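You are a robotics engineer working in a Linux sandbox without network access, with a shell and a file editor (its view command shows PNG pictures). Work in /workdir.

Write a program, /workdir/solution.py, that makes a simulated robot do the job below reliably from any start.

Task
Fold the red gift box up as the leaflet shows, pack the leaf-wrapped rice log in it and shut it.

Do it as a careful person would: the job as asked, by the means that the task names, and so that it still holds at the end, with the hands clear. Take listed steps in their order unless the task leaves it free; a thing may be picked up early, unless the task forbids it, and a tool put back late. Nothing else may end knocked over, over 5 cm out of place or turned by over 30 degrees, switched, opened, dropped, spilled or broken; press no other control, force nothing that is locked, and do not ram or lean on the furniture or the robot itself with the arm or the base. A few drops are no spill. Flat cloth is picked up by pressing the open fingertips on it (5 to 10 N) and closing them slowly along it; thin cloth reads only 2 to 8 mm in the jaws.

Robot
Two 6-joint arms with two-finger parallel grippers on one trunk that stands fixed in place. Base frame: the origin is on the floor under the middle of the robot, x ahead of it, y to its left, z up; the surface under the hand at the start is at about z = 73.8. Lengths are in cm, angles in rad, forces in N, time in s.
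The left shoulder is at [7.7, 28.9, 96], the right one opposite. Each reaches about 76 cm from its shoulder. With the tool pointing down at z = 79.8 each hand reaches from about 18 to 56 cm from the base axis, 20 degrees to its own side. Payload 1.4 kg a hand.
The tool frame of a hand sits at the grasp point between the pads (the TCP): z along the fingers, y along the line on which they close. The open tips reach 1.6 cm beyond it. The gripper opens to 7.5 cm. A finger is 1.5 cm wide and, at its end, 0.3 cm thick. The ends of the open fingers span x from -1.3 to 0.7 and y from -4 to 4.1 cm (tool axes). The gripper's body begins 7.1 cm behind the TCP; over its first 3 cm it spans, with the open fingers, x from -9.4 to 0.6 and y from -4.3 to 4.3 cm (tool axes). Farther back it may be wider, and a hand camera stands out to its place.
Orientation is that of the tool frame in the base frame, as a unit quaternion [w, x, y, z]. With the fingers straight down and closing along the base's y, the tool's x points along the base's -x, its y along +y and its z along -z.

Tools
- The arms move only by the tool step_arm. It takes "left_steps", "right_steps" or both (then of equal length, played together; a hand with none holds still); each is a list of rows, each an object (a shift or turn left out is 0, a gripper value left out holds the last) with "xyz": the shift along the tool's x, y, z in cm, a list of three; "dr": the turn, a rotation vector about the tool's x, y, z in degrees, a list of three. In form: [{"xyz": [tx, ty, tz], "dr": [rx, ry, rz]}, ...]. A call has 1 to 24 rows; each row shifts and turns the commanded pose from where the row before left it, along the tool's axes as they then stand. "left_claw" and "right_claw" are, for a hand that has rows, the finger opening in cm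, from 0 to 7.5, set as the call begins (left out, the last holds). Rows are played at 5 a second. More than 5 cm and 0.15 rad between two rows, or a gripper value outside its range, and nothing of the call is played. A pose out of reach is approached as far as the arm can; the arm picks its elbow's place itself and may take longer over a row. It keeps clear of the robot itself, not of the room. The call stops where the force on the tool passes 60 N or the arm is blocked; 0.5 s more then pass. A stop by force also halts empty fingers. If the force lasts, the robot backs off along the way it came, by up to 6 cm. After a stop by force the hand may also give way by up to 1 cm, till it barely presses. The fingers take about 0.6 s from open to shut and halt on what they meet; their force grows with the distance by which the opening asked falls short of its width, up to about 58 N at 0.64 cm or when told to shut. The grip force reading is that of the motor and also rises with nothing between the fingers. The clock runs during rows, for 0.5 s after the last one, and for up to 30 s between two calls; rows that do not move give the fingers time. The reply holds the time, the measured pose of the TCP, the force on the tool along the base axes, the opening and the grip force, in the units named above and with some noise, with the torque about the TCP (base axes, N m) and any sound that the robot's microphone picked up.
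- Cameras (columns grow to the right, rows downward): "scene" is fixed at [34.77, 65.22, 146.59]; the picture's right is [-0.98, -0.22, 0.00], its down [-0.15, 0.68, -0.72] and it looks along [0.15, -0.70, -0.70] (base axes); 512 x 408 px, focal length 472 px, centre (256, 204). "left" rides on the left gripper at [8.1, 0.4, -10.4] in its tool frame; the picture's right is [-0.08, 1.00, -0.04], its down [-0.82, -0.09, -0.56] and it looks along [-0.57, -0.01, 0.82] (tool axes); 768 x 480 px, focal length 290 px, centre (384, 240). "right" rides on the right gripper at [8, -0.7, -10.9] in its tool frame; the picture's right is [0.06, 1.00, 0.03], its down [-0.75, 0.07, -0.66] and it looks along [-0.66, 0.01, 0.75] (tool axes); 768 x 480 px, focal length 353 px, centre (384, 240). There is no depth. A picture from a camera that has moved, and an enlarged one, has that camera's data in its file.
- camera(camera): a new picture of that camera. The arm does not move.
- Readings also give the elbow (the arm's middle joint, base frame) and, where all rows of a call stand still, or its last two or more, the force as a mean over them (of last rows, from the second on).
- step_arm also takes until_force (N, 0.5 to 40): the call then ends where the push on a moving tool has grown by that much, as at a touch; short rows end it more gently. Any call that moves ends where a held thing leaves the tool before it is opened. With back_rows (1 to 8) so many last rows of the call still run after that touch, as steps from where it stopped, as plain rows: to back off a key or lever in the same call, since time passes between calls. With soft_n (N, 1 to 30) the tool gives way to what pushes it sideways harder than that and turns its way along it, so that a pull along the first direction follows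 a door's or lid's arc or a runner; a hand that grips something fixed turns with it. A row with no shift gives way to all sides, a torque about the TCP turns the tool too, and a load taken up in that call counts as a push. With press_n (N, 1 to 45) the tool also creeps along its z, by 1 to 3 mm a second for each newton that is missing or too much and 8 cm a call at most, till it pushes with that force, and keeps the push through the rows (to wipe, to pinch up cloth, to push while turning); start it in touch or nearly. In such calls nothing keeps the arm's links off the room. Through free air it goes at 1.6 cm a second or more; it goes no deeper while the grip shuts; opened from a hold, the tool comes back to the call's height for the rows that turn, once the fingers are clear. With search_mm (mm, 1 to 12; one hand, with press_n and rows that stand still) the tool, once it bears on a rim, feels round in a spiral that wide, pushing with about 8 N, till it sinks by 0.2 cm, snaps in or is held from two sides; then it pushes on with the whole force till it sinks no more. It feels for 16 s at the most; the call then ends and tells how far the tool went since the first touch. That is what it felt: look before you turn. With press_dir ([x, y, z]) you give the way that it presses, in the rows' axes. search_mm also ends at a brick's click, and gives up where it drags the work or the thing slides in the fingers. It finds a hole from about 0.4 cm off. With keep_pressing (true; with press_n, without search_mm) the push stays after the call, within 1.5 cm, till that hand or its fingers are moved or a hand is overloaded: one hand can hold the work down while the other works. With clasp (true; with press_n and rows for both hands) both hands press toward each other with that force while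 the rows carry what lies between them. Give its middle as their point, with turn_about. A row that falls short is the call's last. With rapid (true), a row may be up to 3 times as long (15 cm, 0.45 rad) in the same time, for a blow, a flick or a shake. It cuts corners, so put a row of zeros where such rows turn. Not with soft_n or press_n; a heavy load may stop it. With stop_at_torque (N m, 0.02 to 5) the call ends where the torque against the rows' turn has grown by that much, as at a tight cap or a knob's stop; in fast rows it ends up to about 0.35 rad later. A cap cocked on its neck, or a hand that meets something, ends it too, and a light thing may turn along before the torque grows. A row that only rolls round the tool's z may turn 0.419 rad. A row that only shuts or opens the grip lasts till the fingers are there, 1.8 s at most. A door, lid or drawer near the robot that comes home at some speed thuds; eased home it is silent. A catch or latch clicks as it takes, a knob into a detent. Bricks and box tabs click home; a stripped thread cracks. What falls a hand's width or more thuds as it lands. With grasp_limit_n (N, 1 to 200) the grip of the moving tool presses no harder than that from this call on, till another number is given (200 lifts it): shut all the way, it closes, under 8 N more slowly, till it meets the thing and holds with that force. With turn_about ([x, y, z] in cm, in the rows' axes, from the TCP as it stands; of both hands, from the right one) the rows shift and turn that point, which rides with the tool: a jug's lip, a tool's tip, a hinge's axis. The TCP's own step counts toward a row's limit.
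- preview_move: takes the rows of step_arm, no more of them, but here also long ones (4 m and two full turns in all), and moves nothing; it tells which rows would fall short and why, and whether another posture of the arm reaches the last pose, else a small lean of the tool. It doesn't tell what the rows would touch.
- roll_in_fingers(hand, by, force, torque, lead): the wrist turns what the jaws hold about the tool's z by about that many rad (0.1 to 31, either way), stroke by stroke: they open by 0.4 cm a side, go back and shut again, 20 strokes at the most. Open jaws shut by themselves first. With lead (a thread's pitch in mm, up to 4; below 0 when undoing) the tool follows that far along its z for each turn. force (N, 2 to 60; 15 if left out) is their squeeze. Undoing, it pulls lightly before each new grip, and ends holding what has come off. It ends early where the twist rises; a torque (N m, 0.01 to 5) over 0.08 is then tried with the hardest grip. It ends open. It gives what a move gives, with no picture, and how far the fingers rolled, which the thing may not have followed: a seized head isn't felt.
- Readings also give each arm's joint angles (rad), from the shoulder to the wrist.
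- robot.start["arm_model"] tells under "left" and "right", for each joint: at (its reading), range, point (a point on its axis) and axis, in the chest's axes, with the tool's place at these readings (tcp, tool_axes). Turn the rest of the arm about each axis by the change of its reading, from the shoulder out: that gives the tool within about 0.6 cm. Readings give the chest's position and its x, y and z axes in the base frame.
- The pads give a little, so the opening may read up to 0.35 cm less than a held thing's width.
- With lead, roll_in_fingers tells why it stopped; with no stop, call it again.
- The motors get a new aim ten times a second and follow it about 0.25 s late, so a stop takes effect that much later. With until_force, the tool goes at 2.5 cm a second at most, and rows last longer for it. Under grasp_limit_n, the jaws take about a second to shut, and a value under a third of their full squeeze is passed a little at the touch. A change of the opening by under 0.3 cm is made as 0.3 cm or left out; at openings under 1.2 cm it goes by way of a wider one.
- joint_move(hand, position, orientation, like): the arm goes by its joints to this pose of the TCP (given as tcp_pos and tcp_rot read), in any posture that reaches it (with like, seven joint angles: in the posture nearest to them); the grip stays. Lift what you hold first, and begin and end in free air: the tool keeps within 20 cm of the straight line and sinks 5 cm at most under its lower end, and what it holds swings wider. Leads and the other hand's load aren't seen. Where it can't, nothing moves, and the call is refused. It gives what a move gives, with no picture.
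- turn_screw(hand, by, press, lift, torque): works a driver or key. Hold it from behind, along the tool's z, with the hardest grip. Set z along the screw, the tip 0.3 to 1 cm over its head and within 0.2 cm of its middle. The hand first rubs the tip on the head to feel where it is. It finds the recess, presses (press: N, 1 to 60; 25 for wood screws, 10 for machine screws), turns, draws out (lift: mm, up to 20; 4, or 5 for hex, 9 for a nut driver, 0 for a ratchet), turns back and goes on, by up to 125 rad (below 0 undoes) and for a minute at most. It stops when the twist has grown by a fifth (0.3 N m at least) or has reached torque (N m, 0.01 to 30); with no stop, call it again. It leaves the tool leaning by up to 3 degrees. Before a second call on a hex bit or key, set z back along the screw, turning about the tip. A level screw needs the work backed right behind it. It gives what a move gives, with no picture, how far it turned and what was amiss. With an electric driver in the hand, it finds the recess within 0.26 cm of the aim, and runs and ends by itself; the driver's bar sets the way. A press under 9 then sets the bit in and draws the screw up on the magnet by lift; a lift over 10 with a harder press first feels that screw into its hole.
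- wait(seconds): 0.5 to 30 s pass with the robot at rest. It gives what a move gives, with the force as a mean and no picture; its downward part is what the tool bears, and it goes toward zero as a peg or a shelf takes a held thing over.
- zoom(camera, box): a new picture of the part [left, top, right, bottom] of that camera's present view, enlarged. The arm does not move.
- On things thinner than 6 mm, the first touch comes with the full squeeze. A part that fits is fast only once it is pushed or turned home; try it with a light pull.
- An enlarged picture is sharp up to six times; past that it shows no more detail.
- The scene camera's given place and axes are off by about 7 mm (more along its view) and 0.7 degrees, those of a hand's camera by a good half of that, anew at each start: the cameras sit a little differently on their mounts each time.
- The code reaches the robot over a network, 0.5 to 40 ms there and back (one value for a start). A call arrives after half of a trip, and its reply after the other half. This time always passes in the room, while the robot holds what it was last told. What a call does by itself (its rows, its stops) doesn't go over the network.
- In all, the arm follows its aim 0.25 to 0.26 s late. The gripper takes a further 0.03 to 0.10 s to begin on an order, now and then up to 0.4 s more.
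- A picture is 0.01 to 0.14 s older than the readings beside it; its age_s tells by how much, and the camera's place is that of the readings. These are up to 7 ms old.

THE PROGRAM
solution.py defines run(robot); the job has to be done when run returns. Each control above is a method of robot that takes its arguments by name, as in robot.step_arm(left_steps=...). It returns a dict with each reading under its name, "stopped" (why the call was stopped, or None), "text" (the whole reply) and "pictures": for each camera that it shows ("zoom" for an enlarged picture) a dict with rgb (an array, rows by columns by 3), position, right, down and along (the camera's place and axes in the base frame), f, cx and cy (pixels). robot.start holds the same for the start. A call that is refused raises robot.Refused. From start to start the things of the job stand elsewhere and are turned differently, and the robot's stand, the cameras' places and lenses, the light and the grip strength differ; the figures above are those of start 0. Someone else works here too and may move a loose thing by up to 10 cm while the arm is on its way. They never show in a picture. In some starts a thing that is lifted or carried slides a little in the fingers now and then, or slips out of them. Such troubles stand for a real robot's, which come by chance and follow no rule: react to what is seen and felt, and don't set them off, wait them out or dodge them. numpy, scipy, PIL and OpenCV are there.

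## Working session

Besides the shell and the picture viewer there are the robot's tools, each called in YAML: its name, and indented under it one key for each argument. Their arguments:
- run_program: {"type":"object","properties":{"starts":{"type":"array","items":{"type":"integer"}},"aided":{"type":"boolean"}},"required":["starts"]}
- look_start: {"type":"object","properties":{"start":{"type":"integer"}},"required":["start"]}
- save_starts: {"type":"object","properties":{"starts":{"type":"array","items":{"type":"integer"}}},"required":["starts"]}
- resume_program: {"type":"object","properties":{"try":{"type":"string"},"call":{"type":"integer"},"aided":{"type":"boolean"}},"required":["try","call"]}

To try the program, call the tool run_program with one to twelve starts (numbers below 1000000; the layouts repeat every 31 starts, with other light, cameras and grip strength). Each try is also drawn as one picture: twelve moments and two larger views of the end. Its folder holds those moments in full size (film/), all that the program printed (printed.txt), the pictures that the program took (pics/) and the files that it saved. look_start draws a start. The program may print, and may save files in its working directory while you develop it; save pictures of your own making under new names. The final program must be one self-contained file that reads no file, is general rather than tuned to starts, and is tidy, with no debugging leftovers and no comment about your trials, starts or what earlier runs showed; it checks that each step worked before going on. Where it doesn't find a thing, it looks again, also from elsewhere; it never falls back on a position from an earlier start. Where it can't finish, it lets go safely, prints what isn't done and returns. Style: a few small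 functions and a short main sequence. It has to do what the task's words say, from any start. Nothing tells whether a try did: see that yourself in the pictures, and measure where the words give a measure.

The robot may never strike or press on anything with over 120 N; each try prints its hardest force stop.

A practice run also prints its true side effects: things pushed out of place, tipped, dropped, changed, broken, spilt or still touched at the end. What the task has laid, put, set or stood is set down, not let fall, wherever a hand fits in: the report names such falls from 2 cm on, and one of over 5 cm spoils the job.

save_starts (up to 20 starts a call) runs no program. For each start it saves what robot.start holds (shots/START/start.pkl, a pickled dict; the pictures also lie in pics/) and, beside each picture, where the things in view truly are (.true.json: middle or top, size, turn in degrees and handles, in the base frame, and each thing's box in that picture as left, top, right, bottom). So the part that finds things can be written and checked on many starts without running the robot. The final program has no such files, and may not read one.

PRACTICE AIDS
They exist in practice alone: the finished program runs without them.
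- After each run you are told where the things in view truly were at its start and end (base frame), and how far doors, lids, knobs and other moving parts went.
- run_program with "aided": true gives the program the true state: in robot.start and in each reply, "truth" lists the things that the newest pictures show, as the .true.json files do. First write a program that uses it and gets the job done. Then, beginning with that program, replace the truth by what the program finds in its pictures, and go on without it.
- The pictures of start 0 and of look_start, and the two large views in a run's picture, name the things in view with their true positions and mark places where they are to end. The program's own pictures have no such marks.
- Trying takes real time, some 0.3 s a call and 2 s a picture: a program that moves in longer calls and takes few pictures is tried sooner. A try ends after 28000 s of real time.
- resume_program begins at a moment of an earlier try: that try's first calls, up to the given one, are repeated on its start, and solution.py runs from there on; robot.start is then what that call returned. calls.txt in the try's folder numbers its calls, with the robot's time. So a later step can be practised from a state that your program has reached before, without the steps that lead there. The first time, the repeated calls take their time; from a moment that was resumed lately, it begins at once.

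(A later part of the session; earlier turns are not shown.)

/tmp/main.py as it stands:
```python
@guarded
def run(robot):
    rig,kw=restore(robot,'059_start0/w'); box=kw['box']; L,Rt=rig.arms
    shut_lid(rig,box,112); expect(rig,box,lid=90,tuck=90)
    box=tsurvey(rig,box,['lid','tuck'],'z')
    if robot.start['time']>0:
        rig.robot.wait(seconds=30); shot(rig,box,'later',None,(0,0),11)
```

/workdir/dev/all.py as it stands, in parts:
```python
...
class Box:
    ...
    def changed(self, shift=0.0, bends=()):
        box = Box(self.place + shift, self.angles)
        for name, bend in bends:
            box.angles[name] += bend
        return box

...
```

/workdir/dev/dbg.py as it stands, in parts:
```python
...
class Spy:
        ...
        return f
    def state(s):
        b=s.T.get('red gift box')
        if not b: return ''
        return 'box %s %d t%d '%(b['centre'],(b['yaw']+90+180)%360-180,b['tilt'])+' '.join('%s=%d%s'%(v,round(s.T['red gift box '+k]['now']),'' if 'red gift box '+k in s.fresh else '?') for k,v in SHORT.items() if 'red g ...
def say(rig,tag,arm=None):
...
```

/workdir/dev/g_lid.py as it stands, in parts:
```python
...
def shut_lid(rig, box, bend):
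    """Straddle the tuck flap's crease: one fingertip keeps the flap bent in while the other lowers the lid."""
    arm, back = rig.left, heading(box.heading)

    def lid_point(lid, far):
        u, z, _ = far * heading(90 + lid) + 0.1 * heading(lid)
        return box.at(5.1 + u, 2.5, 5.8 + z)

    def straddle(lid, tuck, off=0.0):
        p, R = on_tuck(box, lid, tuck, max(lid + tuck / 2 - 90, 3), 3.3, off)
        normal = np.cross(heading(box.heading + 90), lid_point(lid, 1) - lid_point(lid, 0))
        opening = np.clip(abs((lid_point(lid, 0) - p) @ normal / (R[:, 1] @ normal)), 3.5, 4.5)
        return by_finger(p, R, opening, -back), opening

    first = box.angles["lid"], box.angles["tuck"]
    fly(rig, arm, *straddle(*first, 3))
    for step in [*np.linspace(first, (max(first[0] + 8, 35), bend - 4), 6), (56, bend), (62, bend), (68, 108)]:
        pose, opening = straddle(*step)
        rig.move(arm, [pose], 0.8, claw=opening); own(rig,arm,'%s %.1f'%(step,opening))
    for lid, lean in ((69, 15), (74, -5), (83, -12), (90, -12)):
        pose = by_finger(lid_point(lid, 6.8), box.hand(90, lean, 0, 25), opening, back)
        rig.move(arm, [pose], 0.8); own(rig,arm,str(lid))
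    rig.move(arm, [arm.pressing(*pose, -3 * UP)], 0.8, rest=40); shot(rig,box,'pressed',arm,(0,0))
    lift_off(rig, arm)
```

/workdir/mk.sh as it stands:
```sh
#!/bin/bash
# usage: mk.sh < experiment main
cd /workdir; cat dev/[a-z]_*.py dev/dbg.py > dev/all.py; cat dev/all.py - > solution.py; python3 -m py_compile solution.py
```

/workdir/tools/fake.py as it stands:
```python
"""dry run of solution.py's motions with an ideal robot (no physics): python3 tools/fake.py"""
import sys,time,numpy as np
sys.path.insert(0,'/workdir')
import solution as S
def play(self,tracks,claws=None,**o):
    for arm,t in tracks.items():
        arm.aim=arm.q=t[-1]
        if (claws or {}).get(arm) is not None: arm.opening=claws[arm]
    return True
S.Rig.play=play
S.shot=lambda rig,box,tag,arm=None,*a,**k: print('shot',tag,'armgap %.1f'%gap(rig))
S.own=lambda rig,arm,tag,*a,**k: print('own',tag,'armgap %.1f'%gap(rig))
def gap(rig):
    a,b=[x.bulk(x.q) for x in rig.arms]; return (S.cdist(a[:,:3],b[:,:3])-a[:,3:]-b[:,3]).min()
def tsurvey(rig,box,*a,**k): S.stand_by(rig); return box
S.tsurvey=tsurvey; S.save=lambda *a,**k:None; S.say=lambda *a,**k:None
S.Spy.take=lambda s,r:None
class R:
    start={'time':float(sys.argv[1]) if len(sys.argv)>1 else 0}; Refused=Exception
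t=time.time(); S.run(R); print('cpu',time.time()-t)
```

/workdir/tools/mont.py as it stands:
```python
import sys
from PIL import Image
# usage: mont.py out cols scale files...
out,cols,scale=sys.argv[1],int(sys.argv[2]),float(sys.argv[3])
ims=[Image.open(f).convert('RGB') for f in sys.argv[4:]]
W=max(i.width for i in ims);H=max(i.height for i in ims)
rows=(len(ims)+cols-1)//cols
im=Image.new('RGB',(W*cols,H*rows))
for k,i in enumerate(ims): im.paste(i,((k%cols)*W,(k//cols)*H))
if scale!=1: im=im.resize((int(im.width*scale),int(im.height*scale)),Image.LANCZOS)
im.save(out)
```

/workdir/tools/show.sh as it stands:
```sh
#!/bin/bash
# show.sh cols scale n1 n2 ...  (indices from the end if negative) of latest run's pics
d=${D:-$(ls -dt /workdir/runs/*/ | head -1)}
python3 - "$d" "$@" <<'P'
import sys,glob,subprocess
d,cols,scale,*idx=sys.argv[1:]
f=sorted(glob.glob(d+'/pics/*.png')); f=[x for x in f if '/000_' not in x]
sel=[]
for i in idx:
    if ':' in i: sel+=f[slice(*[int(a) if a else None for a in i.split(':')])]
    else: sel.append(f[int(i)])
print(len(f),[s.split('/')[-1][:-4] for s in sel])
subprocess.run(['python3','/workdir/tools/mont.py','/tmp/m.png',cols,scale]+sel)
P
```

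```bash
cd /workdir && python3 - <<'E'
s=open('dev/g_lid.py').read()
s=s.replace("3.5, 4.5)","3, 4.5)")
s=s.replace("(max(first[0] + 8, 35), bend - 4), 6), (56, bend), (62, bend), (68, 108)]","(max(first[0] + 8, 32), bend - 6), 6), (44, bend), (54, bend), (60, bend), (65, bend - 4)]")
open('dev/g_lid.py','w').write(s)
s=open('dev/dbg.py').read()
s=s.replace("if 'red gift box '+k in s.T and abs(s.T['red gift box '+k]['now'])>=1.5)","if 'red gift box '+k in s.T and abs(s.T['red gift box '+k]['now'])>=1.5 and s.changed(k))")
s=s.replace("    def state(s):","    def changed(s,k):\n        a=round(s.T['red gift box '+k]['now']); d=s.__dict__.setdefault('last',{})\n        if d.get(k)==a: return False\n        d[k]=a; return True\n    def state(s):")
open('dev/dbg.py','w').write(s)
E
sed -i 's/box,112/box,123/' /tmp/main.py; ./mk.sh < /tmp/main.py && python3 tools/fake.py | tail -16|cut -c1-30
```

```text
own [-7.1 59.2] 3.0 armgap 28.
own [ 0.72 70.76] 3.1 armgap 2
own [ 8.54 82.32] 3.3 armgap 2
own [16.36 93.88] 3.5 armgap 2
own [ 24.18 105.44] 3.5 armgap
own [ 32. 117.] 3.5 armgap 27.
own (44, 123) 3.3 armgap 26.7
own (54, 123) 3.4 armgap 26.4
own (60, 123) 3.4 armgap 26.3
own (65, 119) 3.6 armgap 26.3
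own 69 armgap 27.2
own 74 armgap 28.2
own 83 armgap 28.9
own 90 armgap 29.1
shot pressed armgap 29.7
cpu 0.05800509452819824
```

resume_program:
  try: "059_start0"
  call: 528
  aided: true

```text
start 0: the program ran to its end; ended at 883 s after 39 calls; force stops 0; side effects: none; picture: runs/061_start0/film.png
truly, at the start (base frame, cm): red gift box middle [42.1, 5.6, 73.9], turned -86.0 degrees; leaf-wrapped rice log middle [56.2, -11.8, 76.0], turned -72.0 degrees; red gift box inside top [42.5, 5.6, 74.0], turned -86.0 degrees; red gift box left front ear middle [33.7, 16.1, 73.9], turned to -0.0 degrees (shut 90.0, open 0.0); red gift box front wall middle [34.2, 5.1, 73.9], turned to -0.0 degrees (shut 90.0, open 0.0); red gift box right inner wall middle [43.2, -12.4, 73.9], turned to -0.0 degrees (shut 90.0, open 0.0); red gift box right wall top middle [43.1, -9.4, 73.9], turned to -0.0 degrees (shut 90.0, open 0.0); red gift box left outer wall middle [41.4, 17.5, 73.9], turned to -0.0 degrees (shut 90.0, open 0.0); red gift box right front ear middle [35.1, -5.9, 73.9], turned to -0.0 degrees (shut 90.0, open 0.0); red gift box left wall top middle [41.2, 20.6, 73.9], turned to -0.0 degrees (shut 90.0, open 0.0); red gift box right outer wall middle [42.9, -6.3, 73.9], turned to -0.0 degrees (shut 90.0, open 0.0); red gift box left inner wall middle [41.0, 23.6, 73.9], turned to -0.0 degrees (shut 90.0, open 0.0); red gift box left back ear middle [49.2, 17.1, 73.9], turned to -0.0 degrees (shut 90.0, open 0.0); red gift box back wall middle [50.1, 6.1, 73.9], turned to -0.0 degrees (shut 90.0, open 0.0); red gift box right back ear middle [50.6, -5.0, 73.9], turned to -0.0 degrees (shut 90.0, open 0.0); filter chamber middle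 [44.2, -40.7, 76.5], turned -90.0 degrees
truly, at the end (base frame, cm): red gift box left wall top middle [42.1, 14.0, 79.6], turned to 86.6 degrees (shut 90.0, open 0.0); red gift box left outer wall middle [42.1, 14.2, 76.7], turned to 89.5 degrees (shut 90.0, open 0.0); red gift box left lid wing middle [42.0, 13.1, 77.2], turned to 97.6 degrees (shut 90.0, open 0.0); filter chamber middle [44.2, -40.7, 76.5], turned -90.0 degrees; glass with sweet milk middle [31.6, -50.5, 78.0], turned -86.0 degrees; red gift box front wall middle [36.4, 5.4, 76.7], turned to 89.4 degrees (shut 90.0, open 0.0); red gift box tuck flap middle [36.6, 5.4, 76.6], turned to 88.0 degrees (shut 90.0, open 0.0); red gift box right wall top middle [40.9, -3.7, 79.6], turned to 87.8 degrees (shut 90.0, open 0.0); red gift box lid middle [41.5, 5.1, 79.3], turned to 91.5 degrees (shut 90.0, open 0.0); red gift box right outer wall middle [40.9, -4.0, 76.7], turned to 89.5 degrees (shut 90.0, open 0.0); red gift box right inner wall middle [40.9, -3.5, 76.8], turned to 91.5 degrees (shut 90.0, open 0.0); red gift box back wall middle [46.5, 4.8, 76.7], turned to 90.9 degrees (shut 90.0, open 0.0); filter plate middle [58.7, -40.3, 74.8], turned -34.0 degrees
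truly, parts that move: red gift box left front ear turns from 90 (shut) to 0 (open) degrees: -0 at the start, -0 to 89.5 on the way, 89.5 at the end; red gift box front wall turns from 90 (shut) to 0 (open) degrees: -0 at the start, -0 to 89.5 on the way, 89.4 at the end; red gift box right inner wall turns from 90 (shut) to 0 (open) degrees: -0 at the start, -0 to 91.5 on the way, 91.5 at the end; red gift box right wall top turns from 90 (shut) to 0 (open) degrees: -0 at the start, -0 to 87.8 on the way, 87.8 at the end; red gift box left outer wall turns from 90 (shut) to 0 (open) degrees: -0 at the start, -0 to 89.5 on the way, 89.5 at the end; red gift box right front ear turns from 90 (shut) to 0 (open) degrees: -0 at the start, -0 to 89.4 on the way, 89.4 at the end; red gift box left wall top turns from 90 (shut) to 0 (open) degrees: -0 at the start, -0 to 86.6 on the way, 86.6 at the end; red gift box right outer wall turns from 90 (shut) to 0 (open) degrees: -0 at the start, -0 to 89.5 on the way, 89.5 at the end
#531 [-7.1 59.2] 3.0 tip [46.35  6.43 18.02] aim [46.3   6.64 18.03] F [ 5. -2.  1.] box [40.8, 5.2, 73.8] -1 t0 F=90 B=91 lid=-7 tuck=64 eFL=89? eFR=89 eBL=90? eBR=90? oL=90 tL=87 iL=93 oR=90 tR=88 iR=92 wL=98 wR=96
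#533 [ 0.72 70.76] 3.1 tip [44.66  6.5  17.34] aim [44.4   6.64 17.15] F [ 7. -4.  3.] box [40.8, 5.2, 73.8] -1 t0 tuck=71
#535 [ 8.54 82.32] 3.3 tip [43.1   6.44 16.2 ] aim [42.92  6.67 15.95] F [ 9. -4.  2.] box [40.8, 5.2, 73.8] -1 t0 lid=9 tuck=82
#537 [16.36 93.88] 3.5 tip [41.89  6.4  14.82] aim [41.8   6.71 14.49] F [ 2. -1.  2.] box [40.8, 5.2, 73.8] -1 t0 lid=18 tuck=93
#539 [ 24.18 105.44] 3.5 tip [40.77  6.41 13.17] aim [41.02  6.74 12.82] F [ 2. -1.  2.] box [40.8, 5.2, 73.8] -1 t0 lid=29 tuck=102
#541 [ 32. 117.] 3.5 tip [40.15  6.52 11.76] aim [40.62  6.84 11.2 ] F [ 4. -1.  3.] box [40.8, 5.2, 73.8] -1 t0 lid=38 tuck=108
#543 (44, 123) 3.3 tip [39.17  6.57 10.46] aim [39.78  6.73 10.31] F [-3.  1.  2.] box [40.8, 5.2, 73.8] -1 t0 lid=49 tuck=111
#545 (54, 123) 3.4 tip [38.59  6.59  9.15] aim [39.13  6.75  9.2 ] F [-2.  1. -0.] box [40.9, 5.2, 73.8] -1 t0 lid=60
#547 (60, 123) 3.4 tip [38.36  6.53  8.25] aim [38.68  6.88  8.  ] F [-1. -0.  2.] box [41.1, 5.2, 73.8] -1 t0 lid=66
#549 (65, 119) 3.6 tip [38.47  6.49  7.87] aim [38.35  6.92  7.3 ] F [0. 1. 3.] box [41.5, 5.1, 73.8] -3 t0 F=89 lid=68 tuck=107 eFL=90
#551 69 tip [38.45  6.56  8.15] aim [38.15  6.88  7.78] F [-4.  2.  1.] box [41.5, 5.1, 73.8] -3 t0 lid=70 tuck=103
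#553 74 tip [38.33  6.55  8.24] aim [37.94  6.89  7.88] F [ 1. -1. -0.] box [41.5, 5.1, 73.8] -3 t0 lid=75 tuck=101
#555 83 tip [38.15  6.56  7.38] aim [37.74  6.89  7.06] F [-8.  2.  1.] box [41.5, 5.1, 73.8] -3 t0 lid=84 tuck=95
#557 90 tip [37.99  6.33  6.37] aim [37.34  6.85  5.9 ] F [2. 0. 4.] box [41.5, 5.1, 73.8] -3 t0 lid=91 tuck=88
#560 pressed tip [37.94  6.53  6.31] aim [36.67  7.85  5.1 ] F [ 1. -0.  6.] box [41.5, 5.1, 73.8] -4 t0 lid=92
#565 [41.6   4.32] -3.1 box [41.5, 5.1, 73.8] -4 t0 
#567 later box [41.5, 5.1, 73.8] -4 t0
```

```bash
cd /workdir; cp -r dev /tmp/dev_061; mkdir -p bak && cp -r dev bak/061; tools/show.sh 2 0.9 -1 -3
```

```text
20 ['638_zoom', '634_right']
```

View /tmp/m.png

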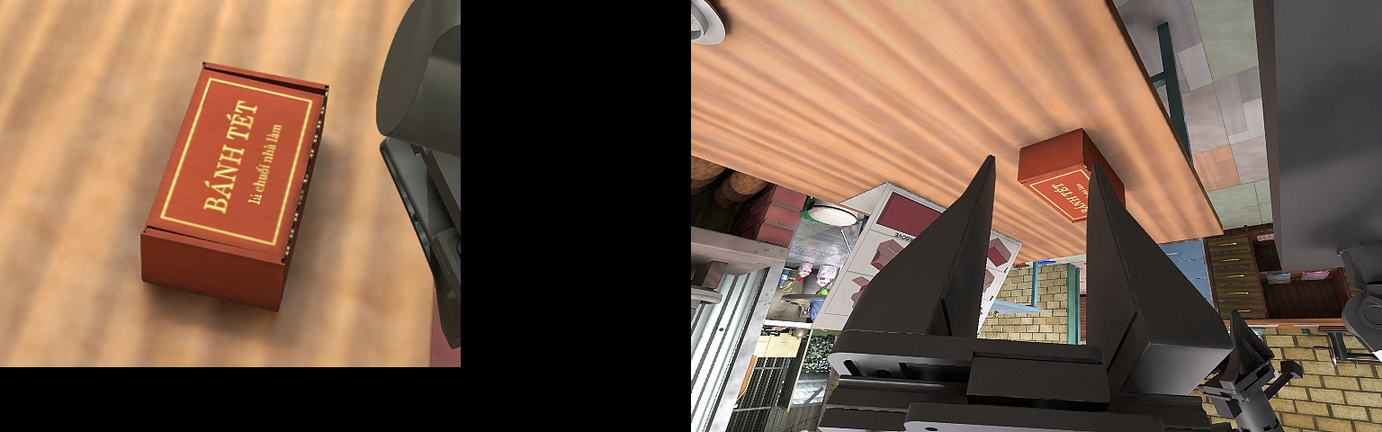

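```bash
cd /workdir && for r in 031 033 037; do echo "== $r"; awk '/^@guarded/{f=1} f' runs/${r}_start0/solution.py; cut -c1-210 runs/${r}_start0/printed.txt | head -22; done
```

```text
== 031
@guarded
def run(robot):
    rig,kw=restore(robot,'028_start0/p'); box=kw['box']; L,Rt=rig.arms
    keep_away(rig,Rt)
    R=attitude(145,20,-45); hold_down(rig,L,box.at(3,0),R); rig.move(L,[L.pressing(box.at(3,0)+[-2.5,5.5,0],R,-5*UP)],1); back_off(rig,L)
    box=tsurvey(rig,box)
    for i in range(5):
        keep_away(rig,Rt)
        pry(rig,L,box,'front',-4,90,143,hold=4)
        box=tsurvey(rig,box,['front'],'f%d'%i)
        if box.angles['front']>80: break
    save(rig,'f',box=box,centre=kw['centre'])
    raise_back(rig,box)
    box=tsurvey(rig,box,['back','lid','tuck'],'b')
    save(rig,'b',box=box,centre=kw['centre'])
#170 [44.73  7.81] 95.3 box [44.5, 8.6, 73.9] 95 t0 F=19 tuck=23 iL=11
   pry front 19 143 |5.31 -0.05 t-1.4 F6 g3 |5.12 -0.10 t13.4 F12 g22 |5.05 -0.24 t57.1 F10 g3 |5.05 -0.05 t35.0 F5 g3 
#184 [44.67  8.51] 95.1 box [44.5, 9.4, 73.9] 95 t0 F=43 tuck=23 iL=11
   pry front 43 143 |3.46 -0.08 t-2.1 F5 g2 |0.30 0.32 t10.8 F10 g9 |1.71 -0.78 t56.2 F19 g9 |0.16 0.03 t33.6 F2 g12 
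#198 [44.85  8.35] 98.5 box [44.6, 9.3, 73.9] 98 t0 F=73 tuck=23 tL=-1 iL=10 wR=0
   pry front 73 143 |2.66 -1.66 t-2.6 F6 g7 |2.59 -1.90 t13.4 F10 g3 |1.03 -1.65 t56.4 F10 g4 |0.20 -0.76 t37.4 F8 g7 
#212 [44.2  10.19] 95.5 box [44.0, 11.2, 73.9] 95 t0 F=86 tuck=23 eFL=-1 eFR=-1? tL=-1 iL=10 wR=0
SAVED f call 212
#217 (22.6, 0.3) tip [41.57 37.8   0.26] aim [41.56 37.75  0.12] F [-8. -7.  4.] box [44.0, 11.2, 73.9] 95 t0 F=81 tuck=23 eFL=-1 eFR=-1 tL=-1 iL=10? wR=0
#219 (19.3, 0.6) tip [41.79 34.5  -0.07] aim [41.88 34.46  0.2 ] F [ 5.  6. -2.] box [44.0, 11.2, 73.9] 95 t0 F=81 tuck=23 eFL=-1 eFR=-1 tL=-1 iL=10? wR=0
#221 (18.6, 10) tip [41.85 33.91  2.78] aim [41.97 33.48  3.23] F [ 4.  3. -3.] box [44.0, 11.2, 73.9] 95 t0 F=81 B=4 lid=4 tuck=25 eFL=-1 eFR=-1 tL=-1 iL=10? wR=0
#223 (17.8, 25) tip [42.12 32.06  6.81] aim [42.18 31.31  7.52] F [ 3.  2. -2.] box [44.0, 11.2, 73.9] 95 t0 F=81 B=11 lid=10 tuck=31 eFL=-1 eFR=-1 tL=-1 iL=10? wR=0
#225 (16.5, 45) tip [42.62 27.54 11.31] aim [42.6  26.87 11.67] F [ 6.  6. -3.] box [44.0, 11.2, 73.9] 95 t0 F=81 B=15 lid=35 tuck=35 eFL=-1 eFR=-1 tL=-1 iL=10? wR=0
#227 (14, 60) tip [43.18 22.85 11.8 ] aim [43.05 22.22 12.13] F [ 5.  3. -1.] box [44.0, 11.2, 73.9] 95 t0 F=81 B=13 lid=65 tuck=28 eFL=-1 eFR=-1 tL=-1 iL=10? wR=0
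#229 (9, 66) tip [43.84 18.92  8.89] aim [43.36 18.9   8.22] F [-2. -1.  3.] box [44.0, 11.2, 73.9] 95 t0 F=81 B=6 lid=99 tuck=25 eFL=-1 eFR=-1 tL=-1 iL=10? wR=0
#231 (4.5, 72) tip [44.02 16.95  5.46] aim [43.58 16.64  4.28] F [-1.  3.  6.] box [44.0, 11.2, 73.9] 95 t0 F=81 lid=126 tuck=-11 eFL=-1 eFR=-1 tL=-1 iL=10? wR=0
#233 (4.5, 90) tip [44.1  16.16  5.02] aim [43.71 15.25  4.5 ] F [2. 6. 3.] box [44.0, 11.2, 73.9] 95 t0 F=81 lid=134 tuck=-33 eFL=-1 eFR=-1 tL=-1 iL=10? wR=0
#235 (4.5, 110) tip [44.24 15.07  4.28] aim [43.86 13.72  4.23] F [0. 7. 4.] box [44.1, 10.9, 73.9] 95 t0 F=81 B=1 lid=142 tuck=-43 eFL=-1 eFR=-1 tL=-1 iL=10? wR=0
#241 [43.9   4.02] 110.1 box [43.6, 4.8, 73.9] 110 t0 F=69 lid=78 tuck=-12 eFL=-1 eFR=-1? tL=-1 iL=10
SAVED b call 241
== 033
@guarded
def run(robot):
    rig,kw=restore(robot,'031_start0/f'); box=kw['box']; L,Rt=rig.arms
    stand_by(rig)
    pull_back_up(rig,box); expect(rig,box,back=50,lid=10)
    box=tsurvey(rig,box,['back','lid','tuck'],'a')
    save(rig,'a',box=box,centre=kw['centre'])
    push_back_over(rig,box,150,4); expect(rig,box,back=85,lid=-30)
    box=tsurvey(rig,box,['back','lid','tuck'],'b')
    save(rig,'b',box=box,centre=kw['centre'])
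#219 under tip [40.59 33.53  1.09] aim [40.5  33.1   1.29] F [2. 3. 0.] box [44.0, 11.2, 73.9] 95 t0 F=86 tuck=23 eFL=-1 eFR=-1 tL=-1 iL=10 wR=0
#221 pinch 0.13 tip [40.51 33.61  1.62] aim [40.45 33.63  1.91] F [ 0. -0. -1.] box [44.0, 11.3, 73.9] 95 t0 F=86 lid=1 tuck=31 eFL=-1 eFR=-1 tL=-1 iL=10 wR=0
   !! call 223 None ['the right forearm leant on something, up to 4 N']
#225 up tip [42.62 15.55 19.21] aim [42.35 13.67 20.06] F [-5.  5. -5.] box [44.2, 11.6, 74.0] 94 t2 F=86 B=85 lid=5 tuck=3 eFL=-1 eFR=-1 tL=-1 iL=10? wR=0
#229 off tip [41.16 27.99 20.8 ] aim [41.02 27.7  21.06] F [-9. -3. -3.] box [44.0, 11.4, 73.9] 96 t0 F=86 B=41 lid=1 tuck=11 eFL=-1 eFR=-1 tL=-1 iL=10 wR=0?
#235 [44.2  10.26] 96.0 box [44.0, 11.4, 73.9] 96 t0 F=86 B=41 lid=1 tuck=11 eFL=-1 eFR=-1? tL=-1 iL=10 wR=0
SAVED a call 235
#241 60 tip [41.92 17.88  3.29] aim [41.94 17.4   3.9 ] F [ 4.  4. -5.] box [44.0, 11.4, 73.9] 96 t0 F=85 B=56 lid=1 tuck=11 eFL=-1 eFR=-1 tL=-1 iL=10? wR=0
#243 100 tip [42.4  15.18  3.91] aim [42.25 14.38  4.43] F [ 1.  4. -1.] box [44.0, 11.4, 73.9] 96 t0 F=85 B=94 lid=-5 tuck=11 eFL=-1 eFR=-1 tL=-1 iL=10? wR=0
#245 125 tip [43.15 13.89  3.46] aim [42.44 12.6   3.68] F [2. 6. 0.] box [44.1, 10.6, 73.9] 95 t0 F=85 B=102 lid=-15 tuck=1 eFL=-1 eFR=-1 tL=-1 iL=10? wR=0
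#247 150 tip [43.67 13.05  2.16] aim [42.58 11.29  2.25] F [-3.  7.  5.] box [44.2, 9.4, 73.9] 92 t0 F=85 B=100 lid=-16 tuck=0 eFL=-1 eFR=-1 tL=-1 iL=10? wR=0
#255 [44.44  8.14] 92.4 box [44.2, 9.4, 73.9] 92 t0 F=85 B=49 lid=-5 tuck=10 eFL=-1 eFR=-1? tL=-1 iL=10 wR=0
SAVED b call 255
== 037
@guarded
def run(robot):
    rig,kw=restore(robot,'031_start0/f'); box=kw['box']; L,Rt=rig.arms
    stand_by(rig)
    hold_down(rig, rig.right, box.at(1.5, 2.5), box.hand(90, 24, 0, 20))
    lift_lid(rig,box)
    bend_back_wall(rig,box,37,39,148,4); expect(rig,box,back=85,lid=-10)
    box=tsurvey(rig,box,['back','lid','tuck'],'b')
    save(rig,'b',box=box,centre=kw['centre'])
#222 up tip [42.27 18.52 18.76] aim [41.94 17.99 19.64] F [-4.  2. -4.] box [44.1, 11.4, 73.9] 94 t0 F=86 B=76 lid=6 tuck=8 iL=10
#225 off tip [41.24 28.91 13.27] aim [40.89 28.98 13.43] F [ 1. -0.  1.] box [44.0, 11.4, 73.9] 95 t0 F=86 B=36 tuck=18 iL=10
#233 110 push 4.8 far 8.00 r 5.53 a 104 box [44.1, 11.3, 73.9] 95 t0 F=86 B=104 lid=-33 tuck=3 iL=10
#235 111 push 4.9 far 8.00 r 5.53 a 110 box [44.1, 11.3, 73.9] 95 t0 F=86 B=110 lid=-38 tuck=3 iL=10
#239 125 push 4.7 far 8.00 r 5.91 a 127 box [44.2, 10.3, 73.9] 95 t0 F=86 B=119 lid=-43 tuck=3 iL=10?
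#241 136 push 4.1 far 8.00 r 6.21 a 141 box [44.2, 10.3, 73.9] 95 t0 F=86 B=135 lid=-54 tuck=3 iL=10?
#243 148 push 4.3 far 8.00 r 6.36 a 147 box [44.2, 10.3, 73.9] 95 t0 F=86 B=141 lid=-55 tuck=3 eBL=-2 eBR=-2 iL=10?
#245 148 push 4.3 far 8.00 r 6.42 a 148 box [44.2, 10.3, 73.9] 95 t0 F=86 B=142 lid=-56 tuck=3 eBL=-4 eBR=-4 iL=10?
#253 [44.18 10.08] 95.6 box [43.9, 10.8, 73.9] 95 t0 F=86 B=77 lid=-25 tuck=13 iL=10
SAVED b call 253
```

```bash
cd /workdir && ls && wc -l dev/* && cat mk.sh
```

```text
__pycache__
bak
dev
mk.sh
pics
runs
shots
solution.py
start0
tools
    281 dev/a_core.py
   1294 dev/all.py
    211 dev/b_flat.py
    164 dev/c_box.py
   5123 dev/cal_fit.pkl
     70 dev/d_things.py
     91 dev/dbg.py
    186 dev/e_moves.py
    202 dev/f_fold.py
     89 dev/g_lid.py
     10 dev/main_to_B.txt
   7721 total
#!/bin/bash
# usage: mk.sh < experiment main
cd /workdir; cat dev/[a-z]_*.py dev/dbg.py > dev/all.py; cat dev/all.py - > solution.py; python3 -m py_compile solution.py
```

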